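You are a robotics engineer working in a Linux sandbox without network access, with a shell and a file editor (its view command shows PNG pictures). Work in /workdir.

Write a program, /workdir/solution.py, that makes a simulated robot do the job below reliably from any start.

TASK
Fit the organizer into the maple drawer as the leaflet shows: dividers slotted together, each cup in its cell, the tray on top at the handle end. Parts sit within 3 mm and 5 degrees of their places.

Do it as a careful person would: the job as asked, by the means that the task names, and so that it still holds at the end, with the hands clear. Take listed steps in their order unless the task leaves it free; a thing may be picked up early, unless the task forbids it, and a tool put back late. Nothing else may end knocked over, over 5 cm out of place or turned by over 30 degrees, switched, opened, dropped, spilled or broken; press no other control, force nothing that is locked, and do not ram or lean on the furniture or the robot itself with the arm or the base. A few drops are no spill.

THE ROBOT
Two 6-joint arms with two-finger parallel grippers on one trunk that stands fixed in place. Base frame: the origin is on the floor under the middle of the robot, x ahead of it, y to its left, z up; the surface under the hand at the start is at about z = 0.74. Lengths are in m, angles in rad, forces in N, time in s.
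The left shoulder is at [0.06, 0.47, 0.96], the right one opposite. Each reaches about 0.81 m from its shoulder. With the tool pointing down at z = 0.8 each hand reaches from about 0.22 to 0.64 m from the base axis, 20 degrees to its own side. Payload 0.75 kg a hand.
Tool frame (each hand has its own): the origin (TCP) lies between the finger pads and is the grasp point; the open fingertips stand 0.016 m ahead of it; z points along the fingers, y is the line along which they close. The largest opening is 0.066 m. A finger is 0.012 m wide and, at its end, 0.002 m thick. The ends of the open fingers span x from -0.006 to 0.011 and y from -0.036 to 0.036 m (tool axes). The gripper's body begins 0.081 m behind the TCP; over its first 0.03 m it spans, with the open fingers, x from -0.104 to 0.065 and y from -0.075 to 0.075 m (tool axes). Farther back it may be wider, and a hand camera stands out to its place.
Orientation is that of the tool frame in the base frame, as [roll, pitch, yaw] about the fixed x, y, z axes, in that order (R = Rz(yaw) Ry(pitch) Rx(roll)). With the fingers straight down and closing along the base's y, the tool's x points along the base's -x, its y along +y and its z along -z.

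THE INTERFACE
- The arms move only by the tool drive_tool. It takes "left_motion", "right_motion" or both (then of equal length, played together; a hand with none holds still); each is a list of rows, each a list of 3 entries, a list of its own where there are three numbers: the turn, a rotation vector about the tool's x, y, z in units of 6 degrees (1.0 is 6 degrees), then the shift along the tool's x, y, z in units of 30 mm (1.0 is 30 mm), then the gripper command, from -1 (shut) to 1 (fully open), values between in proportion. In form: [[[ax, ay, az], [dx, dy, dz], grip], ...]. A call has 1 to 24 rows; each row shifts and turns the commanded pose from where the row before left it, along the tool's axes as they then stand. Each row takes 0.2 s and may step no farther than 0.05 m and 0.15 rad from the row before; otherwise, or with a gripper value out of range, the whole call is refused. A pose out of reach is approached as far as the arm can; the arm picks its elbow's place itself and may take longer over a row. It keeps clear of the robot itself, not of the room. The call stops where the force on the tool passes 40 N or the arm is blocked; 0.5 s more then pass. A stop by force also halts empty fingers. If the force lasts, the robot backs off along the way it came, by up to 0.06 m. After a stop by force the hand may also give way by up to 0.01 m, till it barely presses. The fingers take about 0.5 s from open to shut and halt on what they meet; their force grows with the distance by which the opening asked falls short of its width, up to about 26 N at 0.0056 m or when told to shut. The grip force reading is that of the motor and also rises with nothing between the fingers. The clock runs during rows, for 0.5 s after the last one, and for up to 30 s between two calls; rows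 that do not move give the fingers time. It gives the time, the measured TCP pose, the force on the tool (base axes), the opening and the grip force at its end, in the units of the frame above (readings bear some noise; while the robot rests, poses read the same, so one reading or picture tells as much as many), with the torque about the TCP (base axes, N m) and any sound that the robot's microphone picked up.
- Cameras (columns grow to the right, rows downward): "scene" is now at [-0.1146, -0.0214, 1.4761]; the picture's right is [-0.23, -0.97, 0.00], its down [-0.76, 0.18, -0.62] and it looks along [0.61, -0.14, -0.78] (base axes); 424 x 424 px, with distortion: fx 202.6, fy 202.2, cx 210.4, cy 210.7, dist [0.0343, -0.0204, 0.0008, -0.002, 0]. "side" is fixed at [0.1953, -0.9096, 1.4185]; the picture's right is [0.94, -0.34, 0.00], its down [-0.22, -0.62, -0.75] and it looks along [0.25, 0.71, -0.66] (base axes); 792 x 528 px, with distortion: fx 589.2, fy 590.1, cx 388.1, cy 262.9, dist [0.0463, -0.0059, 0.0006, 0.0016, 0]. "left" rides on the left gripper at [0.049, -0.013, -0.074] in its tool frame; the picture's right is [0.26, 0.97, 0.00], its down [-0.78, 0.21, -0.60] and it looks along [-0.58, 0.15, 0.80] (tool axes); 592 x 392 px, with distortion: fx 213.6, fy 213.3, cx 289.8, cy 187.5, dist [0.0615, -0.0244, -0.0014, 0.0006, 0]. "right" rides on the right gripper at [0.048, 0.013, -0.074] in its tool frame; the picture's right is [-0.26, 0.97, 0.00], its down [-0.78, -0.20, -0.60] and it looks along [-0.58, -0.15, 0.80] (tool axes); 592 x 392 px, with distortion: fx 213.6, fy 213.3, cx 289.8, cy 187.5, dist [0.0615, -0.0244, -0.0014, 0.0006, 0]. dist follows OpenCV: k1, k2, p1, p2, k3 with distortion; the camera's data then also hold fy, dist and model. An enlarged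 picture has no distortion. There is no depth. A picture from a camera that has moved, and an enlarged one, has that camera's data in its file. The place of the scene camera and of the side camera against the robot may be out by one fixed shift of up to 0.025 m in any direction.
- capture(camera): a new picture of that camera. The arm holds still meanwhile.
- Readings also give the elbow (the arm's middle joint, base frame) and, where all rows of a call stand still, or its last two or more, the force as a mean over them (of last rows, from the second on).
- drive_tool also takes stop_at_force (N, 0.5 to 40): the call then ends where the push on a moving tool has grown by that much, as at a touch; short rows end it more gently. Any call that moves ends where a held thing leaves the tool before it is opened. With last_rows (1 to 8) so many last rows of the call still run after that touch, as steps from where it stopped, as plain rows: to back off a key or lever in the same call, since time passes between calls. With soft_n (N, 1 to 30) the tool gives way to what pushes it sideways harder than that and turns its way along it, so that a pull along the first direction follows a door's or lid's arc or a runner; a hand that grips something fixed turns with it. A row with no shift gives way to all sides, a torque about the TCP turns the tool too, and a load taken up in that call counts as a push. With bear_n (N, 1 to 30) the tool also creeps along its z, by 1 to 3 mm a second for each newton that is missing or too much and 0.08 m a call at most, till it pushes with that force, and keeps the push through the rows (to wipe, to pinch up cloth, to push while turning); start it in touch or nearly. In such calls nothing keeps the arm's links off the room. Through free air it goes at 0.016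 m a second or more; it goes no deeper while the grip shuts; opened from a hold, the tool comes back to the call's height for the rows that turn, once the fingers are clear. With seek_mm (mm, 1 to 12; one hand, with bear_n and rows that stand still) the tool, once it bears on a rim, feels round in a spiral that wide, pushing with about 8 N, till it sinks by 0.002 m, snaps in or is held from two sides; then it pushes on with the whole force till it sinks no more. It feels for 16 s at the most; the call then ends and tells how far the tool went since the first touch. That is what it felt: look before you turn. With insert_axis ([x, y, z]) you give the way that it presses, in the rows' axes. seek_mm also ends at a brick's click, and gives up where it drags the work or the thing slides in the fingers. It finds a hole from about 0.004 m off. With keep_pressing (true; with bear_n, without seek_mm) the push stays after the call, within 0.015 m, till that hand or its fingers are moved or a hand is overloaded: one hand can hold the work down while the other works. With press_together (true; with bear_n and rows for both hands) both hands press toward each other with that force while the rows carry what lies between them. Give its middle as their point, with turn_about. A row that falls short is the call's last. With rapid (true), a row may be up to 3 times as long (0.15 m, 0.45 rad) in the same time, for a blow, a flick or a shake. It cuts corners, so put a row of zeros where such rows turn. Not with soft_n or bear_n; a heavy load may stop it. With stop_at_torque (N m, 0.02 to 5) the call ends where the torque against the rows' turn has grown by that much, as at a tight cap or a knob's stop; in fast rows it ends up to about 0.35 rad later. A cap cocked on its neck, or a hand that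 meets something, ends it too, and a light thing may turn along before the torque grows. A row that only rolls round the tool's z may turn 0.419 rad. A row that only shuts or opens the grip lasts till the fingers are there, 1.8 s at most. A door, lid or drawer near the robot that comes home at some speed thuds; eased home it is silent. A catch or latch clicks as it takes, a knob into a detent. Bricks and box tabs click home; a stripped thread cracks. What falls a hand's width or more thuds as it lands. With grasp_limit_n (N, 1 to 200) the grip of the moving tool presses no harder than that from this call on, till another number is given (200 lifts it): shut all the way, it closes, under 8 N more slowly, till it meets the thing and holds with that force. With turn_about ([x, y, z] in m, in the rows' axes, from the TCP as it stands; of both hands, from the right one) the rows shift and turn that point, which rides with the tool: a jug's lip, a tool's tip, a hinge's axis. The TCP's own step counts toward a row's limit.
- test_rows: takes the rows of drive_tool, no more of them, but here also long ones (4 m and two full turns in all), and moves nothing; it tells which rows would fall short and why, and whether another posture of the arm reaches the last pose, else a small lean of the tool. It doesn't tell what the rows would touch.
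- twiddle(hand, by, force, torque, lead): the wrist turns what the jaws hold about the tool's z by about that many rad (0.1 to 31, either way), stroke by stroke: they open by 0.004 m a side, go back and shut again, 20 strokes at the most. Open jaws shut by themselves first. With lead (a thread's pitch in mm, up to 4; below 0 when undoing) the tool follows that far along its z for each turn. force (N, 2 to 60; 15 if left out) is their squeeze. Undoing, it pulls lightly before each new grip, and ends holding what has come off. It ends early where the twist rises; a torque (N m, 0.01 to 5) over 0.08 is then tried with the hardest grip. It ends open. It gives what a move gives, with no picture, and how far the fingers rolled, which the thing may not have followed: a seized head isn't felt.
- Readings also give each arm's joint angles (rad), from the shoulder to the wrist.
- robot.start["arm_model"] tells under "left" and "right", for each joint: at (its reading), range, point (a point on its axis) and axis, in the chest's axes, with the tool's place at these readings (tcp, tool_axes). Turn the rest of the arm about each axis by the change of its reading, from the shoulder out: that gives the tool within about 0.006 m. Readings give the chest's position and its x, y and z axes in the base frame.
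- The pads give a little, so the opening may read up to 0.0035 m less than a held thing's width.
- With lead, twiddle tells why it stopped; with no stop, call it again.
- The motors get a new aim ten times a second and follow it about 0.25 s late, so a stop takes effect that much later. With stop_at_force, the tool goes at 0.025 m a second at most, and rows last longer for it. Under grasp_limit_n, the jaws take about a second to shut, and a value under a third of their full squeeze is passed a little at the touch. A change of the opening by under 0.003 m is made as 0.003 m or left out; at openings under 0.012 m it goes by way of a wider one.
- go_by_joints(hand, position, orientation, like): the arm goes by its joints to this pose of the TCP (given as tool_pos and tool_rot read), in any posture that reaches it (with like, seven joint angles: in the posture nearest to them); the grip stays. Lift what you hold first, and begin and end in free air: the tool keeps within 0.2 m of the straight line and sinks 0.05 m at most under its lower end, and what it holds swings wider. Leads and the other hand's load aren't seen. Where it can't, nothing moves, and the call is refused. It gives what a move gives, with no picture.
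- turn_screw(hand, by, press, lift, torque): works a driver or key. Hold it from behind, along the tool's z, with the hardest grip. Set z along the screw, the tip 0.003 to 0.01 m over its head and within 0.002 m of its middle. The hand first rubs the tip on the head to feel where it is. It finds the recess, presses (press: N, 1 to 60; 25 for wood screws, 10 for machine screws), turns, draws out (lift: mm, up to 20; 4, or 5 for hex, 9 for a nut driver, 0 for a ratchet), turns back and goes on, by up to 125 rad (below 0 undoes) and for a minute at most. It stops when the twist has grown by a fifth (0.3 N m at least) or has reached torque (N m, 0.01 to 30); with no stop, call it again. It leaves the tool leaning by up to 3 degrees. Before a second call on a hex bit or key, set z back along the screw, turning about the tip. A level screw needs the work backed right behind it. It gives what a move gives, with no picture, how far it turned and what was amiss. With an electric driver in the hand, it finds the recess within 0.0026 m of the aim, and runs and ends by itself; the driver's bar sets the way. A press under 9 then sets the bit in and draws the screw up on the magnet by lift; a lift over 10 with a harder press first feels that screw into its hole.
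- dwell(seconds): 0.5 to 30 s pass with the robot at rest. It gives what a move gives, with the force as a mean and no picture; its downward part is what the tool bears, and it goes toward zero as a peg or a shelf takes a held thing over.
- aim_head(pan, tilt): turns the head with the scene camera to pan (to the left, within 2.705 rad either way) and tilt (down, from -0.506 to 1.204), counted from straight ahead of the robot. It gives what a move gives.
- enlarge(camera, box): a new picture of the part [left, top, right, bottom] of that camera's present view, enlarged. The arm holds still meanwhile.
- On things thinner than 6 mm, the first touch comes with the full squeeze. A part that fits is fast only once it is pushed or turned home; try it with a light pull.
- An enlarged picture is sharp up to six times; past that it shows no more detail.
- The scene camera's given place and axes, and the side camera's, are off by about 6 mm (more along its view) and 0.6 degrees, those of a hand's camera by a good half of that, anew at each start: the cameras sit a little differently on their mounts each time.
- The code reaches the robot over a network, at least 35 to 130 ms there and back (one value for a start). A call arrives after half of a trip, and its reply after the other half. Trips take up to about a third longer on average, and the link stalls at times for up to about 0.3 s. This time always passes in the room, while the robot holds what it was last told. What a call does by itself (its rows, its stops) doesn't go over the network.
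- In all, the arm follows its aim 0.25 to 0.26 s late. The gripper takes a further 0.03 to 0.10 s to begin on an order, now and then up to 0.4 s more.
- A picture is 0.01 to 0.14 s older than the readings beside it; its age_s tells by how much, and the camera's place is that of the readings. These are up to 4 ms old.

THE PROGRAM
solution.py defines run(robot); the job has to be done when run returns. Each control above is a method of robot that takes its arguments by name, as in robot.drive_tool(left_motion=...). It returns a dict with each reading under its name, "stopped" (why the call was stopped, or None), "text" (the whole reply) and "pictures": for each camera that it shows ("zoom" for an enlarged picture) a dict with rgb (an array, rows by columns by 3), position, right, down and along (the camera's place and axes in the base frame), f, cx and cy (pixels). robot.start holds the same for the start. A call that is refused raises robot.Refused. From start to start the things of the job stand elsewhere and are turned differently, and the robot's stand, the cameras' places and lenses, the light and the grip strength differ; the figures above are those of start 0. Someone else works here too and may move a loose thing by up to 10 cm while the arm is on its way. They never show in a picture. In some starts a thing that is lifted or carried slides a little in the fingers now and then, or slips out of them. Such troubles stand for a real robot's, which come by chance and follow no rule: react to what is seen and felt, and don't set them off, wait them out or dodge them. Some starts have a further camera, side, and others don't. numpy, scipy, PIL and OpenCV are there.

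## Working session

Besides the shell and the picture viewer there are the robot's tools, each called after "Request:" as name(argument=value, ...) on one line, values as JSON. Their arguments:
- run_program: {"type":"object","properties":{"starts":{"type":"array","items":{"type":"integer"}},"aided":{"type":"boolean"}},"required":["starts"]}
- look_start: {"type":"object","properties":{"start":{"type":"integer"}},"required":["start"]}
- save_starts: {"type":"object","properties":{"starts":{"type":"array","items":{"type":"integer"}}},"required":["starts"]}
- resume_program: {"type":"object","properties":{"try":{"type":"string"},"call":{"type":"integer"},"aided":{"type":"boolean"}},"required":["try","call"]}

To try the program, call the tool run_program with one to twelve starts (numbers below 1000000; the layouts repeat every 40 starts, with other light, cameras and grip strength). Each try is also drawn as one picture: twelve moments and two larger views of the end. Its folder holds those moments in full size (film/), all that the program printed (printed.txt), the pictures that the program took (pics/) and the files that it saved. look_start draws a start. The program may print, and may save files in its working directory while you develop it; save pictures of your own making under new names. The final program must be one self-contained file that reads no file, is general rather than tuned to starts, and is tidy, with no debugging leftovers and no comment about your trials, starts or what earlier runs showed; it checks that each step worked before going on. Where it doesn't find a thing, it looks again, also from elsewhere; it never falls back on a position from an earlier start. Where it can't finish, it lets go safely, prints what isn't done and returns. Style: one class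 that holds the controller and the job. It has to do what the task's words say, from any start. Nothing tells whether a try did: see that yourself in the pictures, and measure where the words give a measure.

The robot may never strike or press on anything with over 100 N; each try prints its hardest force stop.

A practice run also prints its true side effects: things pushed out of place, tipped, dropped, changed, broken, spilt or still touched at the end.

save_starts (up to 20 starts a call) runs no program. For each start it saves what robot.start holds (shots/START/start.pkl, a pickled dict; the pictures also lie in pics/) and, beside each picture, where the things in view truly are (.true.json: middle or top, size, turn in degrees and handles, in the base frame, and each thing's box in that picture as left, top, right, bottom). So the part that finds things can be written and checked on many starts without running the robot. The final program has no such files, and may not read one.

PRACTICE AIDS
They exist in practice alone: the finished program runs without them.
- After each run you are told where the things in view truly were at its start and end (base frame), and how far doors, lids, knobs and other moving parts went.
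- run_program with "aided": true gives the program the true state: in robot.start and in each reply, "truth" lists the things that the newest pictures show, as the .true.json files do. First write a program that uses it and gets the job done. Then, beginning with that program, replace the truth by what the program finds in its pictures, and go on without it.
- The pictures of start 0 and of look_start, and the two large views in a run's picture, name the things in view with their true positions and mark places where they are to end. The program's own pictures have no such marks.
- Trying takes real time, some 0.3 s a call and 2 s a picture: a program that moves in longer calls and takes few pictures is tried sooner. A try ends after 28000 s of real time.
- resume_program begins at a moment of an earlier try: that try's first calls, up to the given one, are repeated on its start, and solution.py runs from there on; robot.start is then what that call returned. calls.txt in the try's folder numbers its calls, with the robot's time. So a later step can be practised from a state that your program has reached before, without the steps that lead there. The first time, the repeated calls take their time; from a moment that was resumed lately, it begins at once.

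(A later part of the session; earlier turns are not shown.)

```bash
cd /workdir && cat src/a_geom.py src/b_vision.py src/b_wsearch.py
```

```text
"""Fit the organizer into the maple drawer: dividers, cups, then the tray.

The parts are known by their drawings. Their edges are matched in the pictures,
and one Kalman filter keeps their poses together with the errors of the cameras
and of the arms' joints. Every step is planned on that estimate and then checked.
"""
from collections import Counter
from contextlib import suppress
from copy import deepcopy
from functools import partial
from itertools import product
from types import SimpleNamespace as Record

import cv2
import numpy as np
from scipy.spatial import cKDTree
from scipy.spatial.transform import Rotation

MM = 1e-3
DEG = np.pi / 180
UP = np.array([0.0, 0.0, 1.0])
HANDS = ("left", "right")
TABLE_Z = 0.74
WORK_AREA = np.array([(0.22, 0.82), (-0.76, 0.58)])


# ---------------------------------------------------------------- rigid motions

def rot(vector):
    return Rotation.from_rotvec(vector).as_matrix()


def rotvec(matrix):
    return Rotation.from_matrix(matrix).as_rotvec()


def frame(position=(0, 0, 0), axes=np.eye(3)):
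    pose = np.eye(4)
    pose[:3, :3], pose[:3, 3] = axes, position
    return pose


def flat(x, y, z, yaw=0.0):
    return frame((x, y, z), rot(UP * yaw))


def inv(pose):
    return frame(-pose[:3, :3].T @ pose[:3, 3], pose[:3, :3].T)


def apply(pose, points):
    """Points carried by a pose, or by each of a stack of poses."""
    shift = pose[:3, 3] if pose.ndim == 2 else pose[..., None, :3, 3]
    return np.asarray(points) @ np.swapaxes(pose[..., :3, :3], -1, -2) + shift


def nudge(pose, twist):
    """The pose shifted, and turned about its own origin, in base axes."""
    return frame(pose[:3, 3] + twist[:3], rot(twist[3:]) @ pose[:3, :3])


def offset(start, end):
    """The twist that nudges one pose onto another."""
    return np.r_[end[:3, 3] - start[:3, 3], rotvec(end[:3, :3] @ start[:3, :3].T)]


def lifted(pose, height):
    return frame(UP * height) @ pose


def adjoint(pose):
    """Carries a twist from the pose's own frame to the base frame."""
    axes = pose[:3, :3]
    return np.block([[axes, np.cross(pose[:3, 3], axes.T).T], [np.zeros((3, 3)), axes]])


def spread(shift, turn):
    """Six standard deviations from millimetres and degrees."""
    return np.r_[np.ones(3) * shift * MM, np.ones(3) * turn * DEG]


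def eased(count):
    """Shares of a way, one for each of so many rows, with a soft start and end."""
    share = np.arange(1, count + 1) / count
    return share - 0.7 * np.sin(2 * np.pi * share) / (2 * np.pi)


def curve(start, middle, end, shares):
    """Points on the parabola through three points."""
    shares = shares[:, None]
    return start + shares * (end - start) + 4 * shares * (1 - shares) * (middle - (start + end) / 2)


# ---------------------------------------------------------------- the parts' drawings (mm)

TABLE, MAPLE, WALNUT, WHITE, BLUE = range(5)
# Brightness, yellowness and blueness of each material's side and top, against the table's.
LOOKS = np.array([
    [[0.0, 0.0, 0.0], [0.0, 0.0, 0.0]],
    [[-0.15, 0.09, -0.19], [0.45, 0.08, 0.0]],
    [[-1.0, -0.02, 0.05], [-0.2, -0.04, 0.09]],
    [[0.15, 0.02, 0.33], [0.7, 0.03, 0.23]],
    [[-0.6, 0.0, 1.37], [-0.05, 0.01, 1.02]]])
LOOK_SPREAD = np.array([0.45, 0.07, 0.3])
# The bounds within which a material's look lies.
TINTS = {
    MAPLE: ([-0.8, 0.04, -0.5], [1.5, 0.25, 0.15]),
    WALNUT: ([-2.5, -0.2, -0.3], [-0.15, -0.02, 0.35]),
    WHITE: ([-0.35, -0.04, 0.12], [1.5, 0.08, 0.6]),
    BLUE: ([-2.0, -0.08, 0.55], [0.6, 0.09, 3.0])}


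def solid(boxes):
    """A shape made of boxes (x, y and z spans, material, radii of the x, y and z edges)."""
    spans = np.array([box[:3] for box in boxes], float) * MM
    low, high = spans.min(2), spans.max(2)
    edges = []
    for lo, hi, box in zip(low, high, boxes):
        for a, one, two in product(range(3), (-1, 1), (-1, 1)):
            along, b, c = np.roll(np.eye(3), -a, 0)
            b, c = b * one, c * two
            corner = np.where(b + c > 0, hi, lo) * (1 - along)
            points = corner + np.arange(lo[a] + 1.5 * MM, hi[a] - 1.4 * MM, MM)[:, None] * along
            probes = points[:, None, None] + 0.2 * MM * np.array([b + c, b - c, c - b, -b - c])[:, None]
            filled = ((probes > low) & (probes < high)).all(3).any(2).sum(1)
            trim = max(box[4][:a] + box[4][a + 1:]) * MM
            keep = (filled % 2 == 1) & (points[:, a] > low[:, a].min() + trim) & (points[:, a] < high[:, a].max() - trim)
            rest = np.tile(np.r_[along, b, c, len(edges)], (len(points), 1))
            edges.append(np.c_[points, rest, (filled == 1) * box[4][a] * MM][keep])
    edges = np.vstack(edges)
    return Record(low=low, high=high, material=np.array([box[3] for box in boxes]), boxes=boxes,
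                  points=edges[:, :3], along=edges[:, 3:6], faces=edges[:, 6:12].reshape(-1, 2, 3),
                  edge=edges[:, 12].astype(int), taper=np.zeros((len(edges), 3)), radius=edges[:, 13],
                  corners=np.array(list(product(*zip(low.min(0), high.max(0))))))


def slotted(half, slots):
    """The spans that slots of 7 mm leave of a length."""
    ends = [-half] + [slot + side for slot in slots for side in (-3.5, 3.5)] + [half]
    return list(zip(ends[::2], ends[1::2]))


def tub(a, b, height, wall, floor, draft, material, radii):
    """An open box whose sides stand in by `draft` at the foot."""
    boxes = [((wall - a, a - wall), (wall - b, b - wall), (0, floor))]
    for s in (-1, 1):
        boxes += [((-a, a), (s * b, s * (b - wall)), (0, height)),
                  ((s * a, s * (a - wall)), (wall - b, b - wall), (0, height))]
    shape = solid([(*box, material, radii) for box in boxes])
    shape.taper = draft * (1 - shape.points[:, 2:] / (height * MM)) / [a, b, np.inf]
    return shape


def drawer_shape():
    boxes = [((-154, 154), (-104, 104), (0, 8))]
    for s in (-1, 1):
        boxes += [((-162, 162), (104 * s, 112 * s), (0, 70)), ((154 * s, 162 * s), (-104, 104), (0, 70))]
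        boxes += [(x, (100 * s, 104 * s), (8, 48)) for x in slotted(154, CROSS_SLOTS)]
        boxes += [((150 * s, 154 * s), y, (8, 48)) for y in slotted(100, LONG_SLOTS)]
    front = [((-180, -162), (-125, 125), (0, 100), WHITE, (3, 3, 3)), ((-217, -205), (-60, 60), (44, 56), WHITE, (6, 6, 6))]
    return solid([(*box, MAPLE, EASED) for box in boxes] + front)


def divider_shape(half, slots, whole, notched):
    boxes = [((-half, half), (-3, 3), whole)] + [(x, (-3, 3), notched) for x in slotted(half, slots)]
    return solid([(*box, WALNUT, EASED) for box in boxes])


def rack_shape():
    boxes = [((-150, 150), (-85, 85), (0, 6))]
    boxes += [((64 * s, 76 * s), y, (6, 20)) for s in (-1, 1) for y in slotted(85, RACK_SLOTS)]
    return solid([(*box, MAPLE, EASED) for box in boxes])


EASED = (0.6, 0.6, 0.6)
LONG_SLOTS, CROSS_SLOTS, RACK_SLOTS = (-35, 35), (20, 85), (-63, -21, 21, 63)
SHAPES = {
    "drawer": drawer_shape(),
    "rack": rack_shape(),
    "long": divider_shape(153.5, CROSS_SLOTS, (0, 20), (20, 40)),
    "cross": divider_shape(103.5, LONG_SLOTS, (20, 40), (0, 20)),
    "white": tub(28, 28, 60, 3, 2.5, 2, WHITE, (1, 1, 6)),
    "blue": tub(28, 28, 60, 3, 2.5, 2, BLUE, (1, 1, 6)),
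    "tray": tub(28, 103, 22, 4, 4.5, 0, WALNUT, (1.3, 1.3, 2))}


# ---------------------------------------------------------------- pictures

# The shares of a thing's edges that a picture must show to be used, and to prove that the thing is there.
CONFIRMED, FOUND = 0.45, 0.62


def camera_pose(picture):
    return frame(picture["position"], rot(rotvec(np.array([picture["right"], picture["down"], picture["along"]], float).T)))


def make_view(picture):
    """A picture without distortion, with its gradients and its colours in log terms."""
    rgb, f = np.ascontiguousarray(picture["rgb"]), picture["f"]
    free = np.ones(rgb.shape[:2], np.uint8)
    if "dist" in picture:
        lens, ideal = (np.array([[f, 0, picture["cx"]], [0, fy, picture["cy"]], [0, 0, 1]]) for fy in (picture["fy"], f))
        maps = cv2.initUndistortRectifyMap(lens, np.array(picture["dist"], float), None, ideal, rgb.shape[1::-1], cv2.CV_32FC1)
        rgb = cv2.remap(rgb, *maps, cv2.INTER_CUBIC, borderMode=cv2.BORDER_REPLICATE)
        free = cv2.erode(cv2.remap(free, *maps, cv2.INTER_NEAREST), np.ones((3, 3)))
    smooth = cv2.GaussianBlur(rgb.astype(np.float32), (0, 0), 0.8)
    red, green, blue = np.log(smooth + 8).transpose(2, 0, 1)
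    bright = (red + green + blue) / 3
    # Shade warms every colour; the terms in `bright` take that out.
    look = np.dstack([bright, green - (red + blue) / 2 + 0.06 * bright, blue - red - 0.45 * bright])
    return Record(rgb=rgb, f=f, centre=np.array([picture["cx"], picture["cy"]]), free=free, pose=camera_pose(picture),
                  gx=cv2.Sobel(smooth, -1, 1, 0) / 8, gy=cv2.Sobel(smooth, -1, 0, 1) / 8, look=look)


def stitch(tiles):
    """Enlarged pictures of one camera, joined into one."""
    f = np.mean([tile["f"] for tile in tiles])
    centres = np.array([[tile["cx"], tile["cy"]] for tile in tiles])
    centre = centres.max(0)
    size = (centre - centres.min(0) + tiles[0]["rgb"].shape[1::-1]).astype(int)
    rgb = np.zeros((size[1], size[0], 3), np.uint8)
    for tile, own in zip(tiles, centres):
        scale = f / tile["f"]
        cv2.warpAffine(np.ascontiguousarray(tile["rgb"]), np.c_[np.eye(2) * scale, centre - scale * own],
                       tuple(size.tolist()), rgb, cv2.INTER_LINEAR, cv2.BORDER_TRANSPARENT)
    return dict(tiles[0], rgb=rgb, f=f, cx=centre[0], cy=centre[1])


def project(view, points):
    """The pixels and depths of points."""
    local = apply(inv(view.pose), points)
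    return view.centre + view.f * local[..., :2] / np.maximum(local[..., 2:], MM), local[..., 2]


def sample(image, pixels):
    return cv2.remap(image, pixels.astype(np.float32), None, cv2.INTER_LINEAR)


def cast(view, pixels, bodies, shrink=0.0):
    """What the pixels would show: depth, material, face and whether that face looks up."""
    rays = np.c_[(pixels - view.centre) / view.f, np.ones(len(pixels))] @ view.pose[:3, :3].T
    every = np.arange(len(rays))
    depth, material = np.full(len(rays), 9.0), np.full(len(rays), TABLE)
    face, top = np.full(len(rays), -1), np.ones(len(rays), int)
    for k, (shape, pose) in enumerate(bodies):
        eye, way = apply(inv(pose), view.pose[:3, 3]), (rays @ pose[:3, :3])[:, None] + 1e-12
        ends = (shape.low + shrink - eye) / way, (shape.high - shrink - eye) / way
        entry = np.minimum(*ends)
        reach = entry.max(2)
        reach[(reach > np.maximum(*ends).min(2)) | (reach < 0)] = np.inf
        box = reach.argmin(1)
        hit = reach[every, box] < depth
        axis = entry[every, box].argmax(1)[hit]
        depth[hit], material[hit] = reach[every, box][hit], shape.material[box[hit]]
        face[hit], top[hit] = 3 * k + axis, np.abs(pose[2, axis]) > 0.7
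    return depth, material, face, top


def pick(record, keep):
    return Record(**{name: values[keep] for name, values in vars(record).items()})


def spaced(view, points, along, gap):
    """Those points of straight edges that lie in the free part of a view, some pixels apart."""
    pixel, depth = project(view, points)
    tangent = project(view, points + along * MM)[0] - pixel
    step = np.linalg.norm(tangent, axis=1) + 1e-9
    keep = (depth > 0.03) & (pixel > 4).all(1) & (pixel < np.array(view.free.shape[::-1]) - 5).all(1)
    keep[keep] = view.free[pixel[keep, 1].astype(int), pixel[keep, 0].astype(int)]
    keep &= np.diff(np.cumsum(step * keep) // gap, prepend=-1) > 0
    return pick(Record(index=np.arange(len(points)), point=points, pixel=pixel, depth=depth,
                       normal=tangent[:, ::-1] * [-1, 1] / step[:, None]), keep)


def outline(view, targets, others, gap=8, clean=True):
    """The visible edges of the targets, each with the change of colour expected across it."""
    bodies, parts = targets + others, []
    for k, (shape, pose) in enumerate(targets):
        e = spaced(view, apply(pose, shape.points), shape.along @ pose[:3, :3].T, gap)
        e = pick(e, cast(view, e.pixel, bodies, 0.05 * MM)[0] > e.depth - 0.1 * MM)
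        across = np.vstack([e.pixel + side * e.normal for side in (-2, -0.3, 0.3, 2)])
        depth, material, face, top = (values.reshape(4, -1) for values in cast(view, across, bodies))
        jumps = np.diff(depth, axis=0)
        jump = np.sign(jumps[1]) * (np.abs(jumps[1]) > np.abs(jumps[::2]).max(0) + 2 * MM)
        e.sides = material[[0, 3]].T
        e.change = LOOKS[material[3], top[3]] - LOOKS[material[0], top[0]]
        e.change[:, 0] -= 0.4 * jump * ~e.change.any(1)
        keep = e.change.any(1)
        if clean:
            keep &= (face[0] == face[1]) & (face[2] == face[3]) & (material[0] == material[1]) & (material[2] == material[3])
        # A rounded edge shows where the line of sight grazes it, or else at its middle.
        faces, radius = shape.faces[e.index] @ pose[:3, :3].T, shape.radius[e.index]
        facing = np.einsum("nfi,ni->nf", faces, view.pose[:3, 3] - e.point)
        grazed = facing.prod(1) < 0
        share = np.where(grazed[:, None], np.abs(facing[:, ::-1]), 1.0)
        share /= np.linalg.norm(share, axis=1, keepdims=True)
        e.point = apply(pose, (shape.points * (1 - shape.taper))[e.index]) + np.einsum("n,nf,nfi->ni", radius, share - 1, faces)
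        e.pixel = project(view, e.point)[0]
        e.body, e.edge = np.full(len(keep), k), shape.edge[e.index] + 1000 * k
        parts.append(pick(e, keep & (grazed | (radius < 2.5 * MM))))
    return Record(**{name: np.concatenate([vars(part)[name] for part in parts]) for name in vars(parts[0])})


def agreement(seen, expected):
    """How well a change of colour agrees with the expected one, from -1 to 1."""
    seen, expected = seen / LOOK_SPREAD, expected / LOOK_SPREAD
    return (seen * expected).sum(-1) / np.sqrt(((seen ** 2).sum(-1) + 0.01) * ((expected ** 2).sum(-1) + 0.25))


def edges_near(view, e, reach, keep):
    """For each edge point, the likeliest edges across it in the picture: distances and weights."""
    steps = np.arange(-reach - 3, reach + 4)
    normal, tangent = e.normal[:, None], e.normal[:, None, ::-1] * [1, -1]
    line = e.pixel[:, None] + steps[:, None] * normal
    gx, gy, look, free = (np.mean([sample(image, line + side * tangent) for side in (-3, -1, 1, 3)], 0)
                          for image in (view.gx, view.gy, view.look, view.free.astype(np.float32)))
    across, along = (np.linalg.norm(gx * way[..., :1] + gy * way[..., 1:], axis=2) for way in (normal, tangent))
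    before, here, after = across[:, 2:-4], across[:, 3:-3], across[:, 4:-2]
    peak = (here > before) & (here >= after) & (free[:, 1:-5] > 0.99) & (free[:, 5:-1] > 0.99)
    distance = steps[3:-3] + peak * 0.5 * (before - after) / np.minimum(before - 2 * here + after, -1e-6)
    colour = agreement(look[:, 5:-1] - look[:, 1:-5], e.change[:, None])
    weight = (peak * here ** 2 / (here ** 2 + 12) * np.exp(-0.5 * (along[:, 3:-3] / (0.25 * here + 0.7)) ** 2)
              / (1 + np.exp(0.6 - 6 * colour)))
    best = np.argsort(-weight, 1)[:, :keep]
    return np.take_along_axis(distance, best, 1), np.take_along_axis(weight, best, 1)


def match(view, e, poses, root, state, limit, starts):
    """Slides edge points onto the picture's edges, from several starts, within `limit` pixels.

    The twists of the poses are root @ state, and the state is a priori a unit normal."""
    count = len(e.point)
    pull = np.c_[e.normal * view.f, -(e.normal * (e.pixel - view.centre)).sum(1)] / e.depth[:, None] @ view.pose[:3, :3].T
    slope = np.zeros((count, len(poses), 6))
    slope[np.arange(count), e.body] = np.c_[pull, np.cross(e.point - np.array(poses)[e.body, :3, 3], pull)]
    slope = slope.reshape(count, -1)
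    gain, unit = slope @ root, np.eye(len(state))
    spread = np.percentile(np.linalg.norm(gain, axis=1), 80)
    wide = min(spread, limit)
    distance, weight = edges_near(view, e, int(np.clip(3 * wide + 3, 5, 70)), 6 if wide > 6 else 3)
    _, edge, size = np.unique(e.edge, return_inverse=True, return_counts=True)
    share = size[edge] ** -0.5
    moves = np.random.default_rng(0).normal(size=(starts if wide > 1.2 else 1, len(state))) * wide / spread
    moves[0] = 0
    for blur in np.maximum(max(0.35 * wide, 1.0) * 0.75 ** np.arange(13), 0.9):
        miss = distance - (moves @ gain.T)[..., None]
        odds = weight * np.exp(-0.5 * (miss / blur) ** 2)
        trust = share / (odds.sum(2) + 0.1) / blur ** 2
        curve = (gain.T * (odds.sum(2) * trust)[:, None]) @ gain + unit
        push = ((odds * miss).sum(2) * trust) @ gain - state - moves
        moves = moves + 1.3 * np.linalg.solve(curve, push[..., None])[..., 0]
    merit = np.log1p(odds.max(2) / 0.1) * share
    score = merit.sum(1) - 0.5 * ((state + moves) ** 2).sum(1)
    results = []
    for k in np.argsort(-score):
        if all(np.abs(gain @ (state + moves[k] - other.state)).mean() > 1.5 for other in results):
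            chosen = np.arange(count), odds[k].argmax(1)
            good = odds[k][chosen] / (odds[k][chosen] + 0.1)
            # The points of one edge share their errors, so each edge counts as two readings.
            trust = good / (0.16 + np.bincount(edge, good)[edge] / 2 * (0.06 + (0.2 * MM * view.f / e.depth) ** 2))
            found = state + np.linalg.solve(gain.T * trust @ gain + unit, gain.T * trust @ distance[chosen] - state)
            results.append(Record(state=found, score=score[k], information=slope.T * trust @ slope,
                                  edges=e, good=good > 0.6, merit=merit[k]))
        if len(results) == 3:
            break
    return results


def fit(view, targets, others, covariance, reach=40):
    """The twists that best lay the targets' edges on the picture's, given their prior covariance."""
    values, vectors = np.linalg.eigh(covariance)
    root = vectors * np.sqrt(np.maximum(values, 1e-14))
    beam = [Record(state=np.zeros(len(root)))]
    for limit, starts, keep in ((reach, 64, 3), (min(reach, 5), 16, 2), (1.5, 1, 1), (1.0, 1, 1)):
        results = []
        for guess in beam:
            moved = [(shape, nudge(pose, twist)) for (shape, pose), twist in zip(targets, (root @ guess.state).reshape(-1, 6))]
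            e = outline(view, moved, others)
            if len(e.point) >= 8:
                results += match(view, e, [pose for _, pose in moved], root, guess.state, limit, starts)
        if not results:
            return None
        results.sort(key=lambda result: -result.score)
        beam = [result for result in results[:keep] if result.score > 0.7 * results[0].score] or results[:1]
    best = beam[0]
    best.twist = root @ best.state
    best.count, good, best.merit = (np.bincount(best.edges.body, values, len(targets)) for values in (None, best.good, best.merit))
    best.share = good / np.maximum(best.count, 1)
    return best


def overhead(view, known, material, grid=3 * MM):
    """The changes of colour and of a material's tint, by direction, as they would be seen looking straight down."""
    eye, axes = view.pose[:3, 3], np.array([[0, -1, 0], [-1, 0, 0], [0, 0, -1.0]])
    (near, far), (right, left) = WORK_AREA + [-0.3, 0.4]
    above = Record(pose=frame(eye, axes), f=(eye[2] - TABLE_Z) / grid, centre=np.array([left - eye[1], far - eye[0]]) / grid)
    above.free = np.ones((int((far - near) / grid), int((left - right) / grid)), np.uint8)
    pixels = np.dstack(np.indices(above.free.shape)[::-1])
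    ground = eye + np.dstack([(pixels - above.centre) / above.f, above.free]) * (eye[2] - TABLE_Z) @ axes
    source = project(view, ground)[0]
    free = cv2.erode(sample(view.free * (view.rgb.max(2) > 0), source), np.ones((5, 5)))
    look = sample(cv2.GaussianBlur(view.look, (0, 0), 0.6), source)
    table = (free > 0) & (np.abs(ground[..., :2] - WORK_AREA.mean(1)) < 0.4 * np.ptp(WORK_AREA, axis=1)).all(2)
    look -= np.median(look[table], 0) if table.any() else 0
    tint = cv2.inRange(look, *map(np.array, TINTS[material])) / 255
    look = cv2.GaussianBlur(np.dstack([look / LOOK_SPREAD, tint]).astype(np.float32), (0, 0), 0.7)
    for shape, pose in known:
        cv2.fillConvexPoly(free, cv2.convexHull(project(above, apply(pose, shape.points))[0].astype(np.int32)), 0)
    steps = [1.5 * np.array([np.cos(turn), np.sin(turn)]) for turn in np.arange(16) * np.pi / 8]
    above.changes = np.array([sample(look, pixels + step) - sample(look, pixels - step) for step in steps]) * free[..., None]
    above.changes[..., :3] /= np.sqrt((above.changes[..., :3] ** 2).sum(3, keepdims=True) + 0.15)
    above.material = material
    return above


def scan(view, group, area, turns, reach=30):
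    """Scores and level poses, within an area, at which a group of bodies that stand together may be."""
    windows = np.lib.stride_tricks.sliding_window_view(view.changes, (2 * reach + 1,) * 2, (1, 2))
    height = np.mean([apply(pose, shape.corners)[:, 2].max() for shape, pose in group])
    grid = (view.pose[2, 3] - TABLE_Z - 0.7 * height) / view.f
    span = 2 * reach * grid
    cells = [(low + high + span * np.arange(1 - count, count, 2)) / 2 for low, high in area for count in [np.ceil((high - low) / span)]]
    found = []
    for x, y, yaws in product(*cells, np.array_split(turns, max(int(np.ptp(turns) / 0.35), 1))):
        middle = flat(x, y, TABLE_Z, yaws.mean())
        e = outline(view, [(shape, middle @ pose) for shape, pose in group], [], 3, clean=False)
        e = pick(e, slice(None, None, len(e.point) // 130 + 1))
        change = e.change / LOOK_SPREAD
        change /= np.sqrt((change ** 2).sum(1, keepdims=True) + 0.25)
        change = np.c_[change, np.diff((e.sides == view.material).astype(int))].astype(np.float32)
        for yaw in yaws if len(change) else ():
            u, v = np.round(project(view, apply(flat(x, y, TABLE_Z, yaw) @ inv(middle), e.point))[0].T).astype(int) - reach
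            way = np.round((np.arctan2(*e.normal.T[::-1]) - yaw + yaws.mean()) * 8 / np.pi).astype(int) % 16
            score = np.tensordot(change, windows[way, v.clip(0, windows.shape[1] - 1), u.clip(0, windows.shape[2] - 1)], 2)
            row, column = np.unravel_index(score.argmax(), score.shape)
            found.append((score.max() / len(change), flat(x - (row - reach) * grid, y - (column - reach) * grid, TABLE_Z, yaw)))
    return found


def spots(found, count=4, each=5):
    """The best of scored poses, without near repeats, in bunches by their place."""
    bunches = []
    for score, pose in sorted(found, key=lambda entry: -entry[0])[:150]:
        bunch = next((bunch for bunch in bunches if np.linalg.norm(bunch.poses[0][:3, 3] - pose[:3, 3]) < 0.06), None)
        if bunch is None:
            bunches.append(Record(score=score, poses=[pose]))
        elif score > 0.75 * bunch.score and all(np.abs(offset(pose, other) / spread(20, 15)).max() > 1 for other in bunch.poses):
            bunch.poses.append(pose)
    return [bunch.poses[:each] for bunch in bunches[:count]]
```

```bash
cd /workdir && cat src/c_arm.py
```

```text
# ---------------------------------------------------------------- arms

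JOINTS = [0, 1, 3, 4, 5, 6]
FINGERTIP = np.array([5, 0, 16]) * MM
FULL_OPENING = 0.066


def links(chain, angles):
    """How each of the six links has moved from where it is with all joints at zero."""
    turns = rot((angles[..., None] * chain.axes).reshape(-1, 3)).reshape(*angles.shape, 3, 3)
    poses = np.zeros((*angles.shape, 4, 4))
    poses[..., :3, :3], poses[..., 3, 3] = turns, 1
    poses[..., :3, 3] = chain.points - (turns @ chain.points[..., None])[..., 0]
    for k in range(1, 6):
        poses[..., k, :, :] = poses[..., k - 1, :, :] @ poses[..., k, :, :]
    return poses


def forward(chain, angles):
    return links(chain, angles)[..., 5, :, :] @ chain.tool


def screws(chain, angles):
    """The joints' axes as twists about the base frame's origin, in columns."""
    poses = links(chain, angles)
    axes = (poses[:, :3, :3] @ chain.axes[..., None])[..., 0]
    return np.c_[np.cross(apply(poses, chain.points[:, None])[:, 0], axes), axes].T


def make_chain(model, chest):
    axes, points, angles, limits = (np.array(model[key])[JOINTS] for key in ("axis", "point", "at", "range"))
    chain = Record(axes=axes / np.linalg.norm(axes, axis=1, keepdims=True), points=points + chest)
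    back = links(chain, -angles)
    return Record(axes=(back[:, :3, :3] @ chain.axes[..., None])[..., 0], limits=limits,
                  points=apply(back, chain.points[:, None])[:, 0],
                  tool=back[5] @ frame(model["tcp"] + chest, rot(rotvec(np.transpose(model["tool_axes"])))))


def inverse(chain, poses):
    """The joint angles, elbow up, for tool poses; the elbow is straight where they are out of reach."""
    shoulder, elbow, wrist = chain.points[[1, 2, 4]]
    motion = (poses @ inv(chain.tool)).reshape(-1, 4, 4)
    x, y, z = (apply(motion, wrist[None])[:, 0] - shoulder).T
    upper, lower = elbow - shoulder, wrist - elbow
    a, b = np.linalg.norm(upper), np.linalg.norm(lower)
    bend = np.arccos(np.clip((x * x + y * y + z * z - a * a - b * b) / (2 * a * b), -1, 1))
    rise = np.arctan2(np.hypot(x, y), z) - np.arctan2(b * np.sin(bend), a + b * np.cos(bend))
    angles = np.zeros((len(motion), 6))
    angles[:, 0] = np.arctan2(y, x) * np.sign(chain.axes[0, 2])
    angles[:, 1] = rise - np.arctan2(upper[0], upper[2])
    angles[:, 2] = rise + bend - np.arctan2(lower[0], lower[2]) - angles[:, 1]
    basis = np.c_[chain.axes[3], chain.axes[4], np.cross(chain.axes[3], chain.axes[4])]
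    rest = basis.T @ np.swapaxes(links(chain, angles)[:, 2, :3, :3], 1, 2) @ motion[:, :3, :3] @ basis
    angles[:, 3] = np.arctan2(rest[:, 1, 0], -rest[:, 2, 0])
    angles[:, 4] = np.arccos(np.clip(rest[:, 0, 0], -1, 1))
    angles[:, 5] = np.arctan2(rest[:, 0, 1], rest[:, 0, 2]) * np.sign(chain.axes[5] @ chain.axes[3])
    return angles.reshape(*poses.shape[:-2], 6)


def strain(chain, angles):
    """How awkward a posture is; infinite near the ends of the joints' travel or of the reach."""
    low, high = chain.limits.T + [[0.08], [-0.08]]
    low[2], low[3], high[3], low[4] = 0.5, -2.0, 2.0, 0.25
    cost = (np.maximum(1.0 - angles[..., 2], 0) / 0.35) ** 2 + 0.3 * angles[..., 3] ** 2 + 4 * np.maximum(np.abs(angles[..., 5]) - 2.6, 0) ** 2
    return np.where(((angles > low) & (angles < high)).all(-1), cost, np.inf)


def wedge(near, far, gap=6):
    """Points on the hull of two rectangles (x span, y span, z), given in mm."""
    ends = np.array([[[x, y, z] for x in xs for y in ys] for xs, ys, z in (near, far)], float).reshape(2, 2, 2, 3)
    counts = [int(np.linalg.norm(np.diff(ends, axis=k), axis=-1).max() / gap) + 2 for k in range(3)]
    grid = np.array(list(product(*(np.linspace(0, 1, count) for count in counts))))
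    weights = np.stack([1 - grid, grid], 2)[(grid % 1 == 0).any(1)]
    return np.einsum("na,nb,nc,abci->ni", weights[:, 0], weights[:, 1], weights[:, 2], ends) * MM


FINGER = [wedge(((0, 10), (0, 2), 16), ((-11, 17), (3, 14), -13), 7),
          wedge(((-11, 17), (3, 14), -13), ((-23, 24), (6, 26), -42), 11),
          wedge(((-26, 27), (6, 27), -42), ((-28, 29), (8, 28), -78), 15)]
PALM = [wedge(((-21, 21), (-77, 77), -78), ((-21, 21), (-77, 77), -104), 16),
        wedge(((-39, 33), (-30, 30), -87), ((-39, 25), (-30, 30), -220), 25),
        wedge(((-104, -96), (-22, 22), -95), ((-114, -39), (-22, 22), -122), 20),
        wedge(((-114, -39), (-22, 22), -122), ((-85, -39), (-22, 22), -142), 25)]
LENS = wedge(((50, 60), (3, 23), -69), ((36, 68), (3, 23), -90), 15)


def gripper(hand, opening):
    """The gripper's convex pieces as points in the tool's frame."""
    fingers = [(piece + [0, opening / 2, 0]) * [1, side, 1] for piece in FINGER for side in (-1, 1)]
    return fingers + PALM + [LENS * [1, 1 if hand == "right" else -1, 1]]


def gripper_points(hand, opening):
    """The gripper's points and the room that each is to be given."""
    points = np.vstack(gripper(hand, opening))
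    return points, np.interp(points[:, 2], [-0.08, 0.0], [8 * MM, 2 * MM])


def limbs(chain, angles):
    """Points along the middle of the upper arm and the forearm."""
    poses = links(chain, angles)
    shoulder, elbow, wrist = (apply(poses[..., k, :, :], chain.points[k:k + 1]) for k in (1, 2, 4))
    share = np.linspace(0, 1, 8)[:, None]
    return np.concatenate([shoulder + share * (elbow - shoulder), elbow + share * (wrist - elbow)], -2)


def pointing(position, target, roll=0.0):
    """The tool's pose with its fingers toward a target."""
    way = np.subtract(target, position)
    axis = np.cross(-UP, way)
    lean = axis / np.linalg.norm(axis) * np.arctan2(np.linalg.norm(axis), -way[2])
    return frame(position, rot(lean) @ np.diag([-1.0, 1, -1]) @ rot(UP * roll))


def distance(points, bodies, far=0.03):
    """Each point's distance from the nearest body, negative inside, and `far` at the most."""
    result = np.full(points.shape[:-1], far)
    for shape, pose in bodies:
        local = apply(inv(pose), points)
        near = ((local > shape.low.min(0) - far) & (local < shape.high.max(0) + far)).all(-1)
        local, best = local[near], result[near]
        for low, high in zip(shape.low, shape.high):
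            out = np.maximum(low - local, local - high)
            best = np.minimum(best, np.linalg.norm(np.maximum(out, 0), axis=1) + np.minimum(out.max(1), 0))
        result[near] = best
    return result


def block(x, y, z):
    return Record(low=np.array([[x[0], y[0], z[0]]]), high=np.array([[x[1], y[1], z[1]]])), np.eye(4)


# ---------------------------------------------------------------- grasps and places

def make_grasps(kind):
    """Every way to hold a part: the tool's pose in the part's frame, the width held, the opening to come with, a cost."""
    x, y, z = np.eye(3)
    leans = np.arange(-50, 51, 5)
    places = []  # the fingertips' place, the closing axis, the side that the hand comes from, width, opening
    if kind in DIVIDERS:
        half = SHAPES[kind].high[:, 0].max() / MM
        for a in np.arange(-140, 141, 10):
            if abs(a) < half - 10 and all(abs(a - slot) > 9 for slot in (CROSS_SLOTS if kind == "long" else LONG_SLOTS)):
                places.append(((a, 0, 17), y, z, 6, 26))
                if a % 20 == 0:
                    places += [((a, 0, 23), y, -z, 6, 26)] + [((a, -1.5 * s, 20), z, s * y, 40, 60) for s in (-1, 1)]
    elif kind == "tray":
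        for a in np.arange(-80, 81, 20):
            places += [((0, a, 9), x, z, 56, 66), ((0, a, 13), x, -z, 56, 66)]
            places += [((26 * s, a, 11), x, z, 4, 22) for s in (-1, 1)]
            places += [((14 * s, a, 11), z, s * x, 22, 44) for s in (-1, 1)]
    else:
        for across, other in ((x, y), (y, x)):
            places += [(44 * z, across, z, 55, 66), (16 * z, across, -z, 53, 66)]
            places += [(44 * z + 26 * s * across + a * other, across, z, 3, 22) for s in (-1, 1) for a in (-8, 0, 8)]
            places += [(25 * z + 8 * s * other, across, s * other, 54, 66) for s in (-1, 1)]
    found = []
    for (tip, closing, side, width, opening), flip in product(places, (-1, 1)):
        axes = np.c_[np.cross(flip * closing, -side), flip * closing, -side] @ rot(np.outer(leans * DEG, y))
        poses = np.array([frame(np.array(tip) * MM, turned) for turned in axes]) @ frame(-FINGERTIP)
        free = distance(apply(poses, gripper_points("left", opening * MM)[0]), [(SHAPES[kind], np.eye(4))], 2 * MM).min(1) > MM
        lever = np.hypot(*tip[:2]) * SHAPES[kind].corners.max() / 0.008
        cost = (leans / 40) ** 2 + (lever * MM) ** 2 + 0.5 * (width < 5) + 3 * (side[2] < 0.5)
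        found += [(pose, width * MM, opening * MM, own) for pose, own in zip(poses[free], cost[free])]
    return Record(**dict(zip(("pose", "width", "opening", "cost"), map(np.array, zip(*found)))))


def make_touches(kind, end):
    """Ways to set the shut fingertips on a divider's top near one end, in the form of grasps."""
    half = SHAPES[kind].high[:, 0].max()
    choices = np.array(list(product((0.4, 0.6, 0.8), (0, 0.3, 0.6), *[np.arange(8) * np.pi / 4] * 2)))
    poses = []
    for share, lean, way, roll in choices:
        axes = rot(lean * np.array([np.cos(way), np.sin(way), 0])) @ np.diag([-1.0, 1, -1]) @ rot(UP * roll)
        poses.append(frame((end * share * half, 0, 0.04), axes) @ frame(-FINGERTIP))
    cost = 3 * (1 - choices[:, 0]) + 4 * choices[:, 1] ** 2 + np.cos(choices[:, 3]) ** 2
    return Record(pose=np.array(poses), opening=np.zeros(len(poses)), cost=cost)


def attitudes(kind, fallen):
    """How a thing may rest on a level surface: upright, or rolled over about its length."""
    axis, step = np.eye(3)[int(kind == "tray")], 45 if kind in DIVIDERS else 90
    last = 360 if kind == "long" else 181
    turned = [frame(axes=rot(axis * angle * DEG)) for angle in (range(0, last, step) if fallen else [0])]
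    base = 0 if kind in STANDS else 3 * MM
    return [lifted(pose, base - apply(pose, SHAPES[kind].corners)[:, 2].min()) for pose in turned]


# Each part's kind and its place in the drawer, in the leaflet's order.
PLAN = {
    "first long divider": ("long", flat(0, -0.035, 0.008)),
    "second long divider": ("long", flat(0, 0.035, 0.008)),
    "first cross divider": ("cross", flat(0.085, 0, 0.008, 90 * DEG)),
    "second cross divider": ("cross", flat(0.020, 0, 0.008, 90 * DEG)),
    "white cup": ("white", flat(0.0525, 0.069, 0.008)),
    "blue cup": ("blue", flat(0.0525, -0.069, 0.008)),
    "tray": ("tray", flat(-0.100, 0, 0.048))}
DIVIDERS = ("long", "cross")
STANDS = {"drawer": np.array([(0.3, 0.7), (-0.35, 0.2)]), "rack": np.array([(0.3, 0.7), (0.0, 0.55)])}
SYMMETRY = {"drawer": 1, "rack": 1, "long": 1, "cross": 2, "white": 4, "blue": 4, "tray": 2}


def alike(kind, pose):
    """The poses in which a part looks as it does in this one."""
    return [pose @ flat(0, 0, 0, 2 * np.pi * k / SYMMETRY[kind]) for k in range(SYMMETRY[kind])]
```

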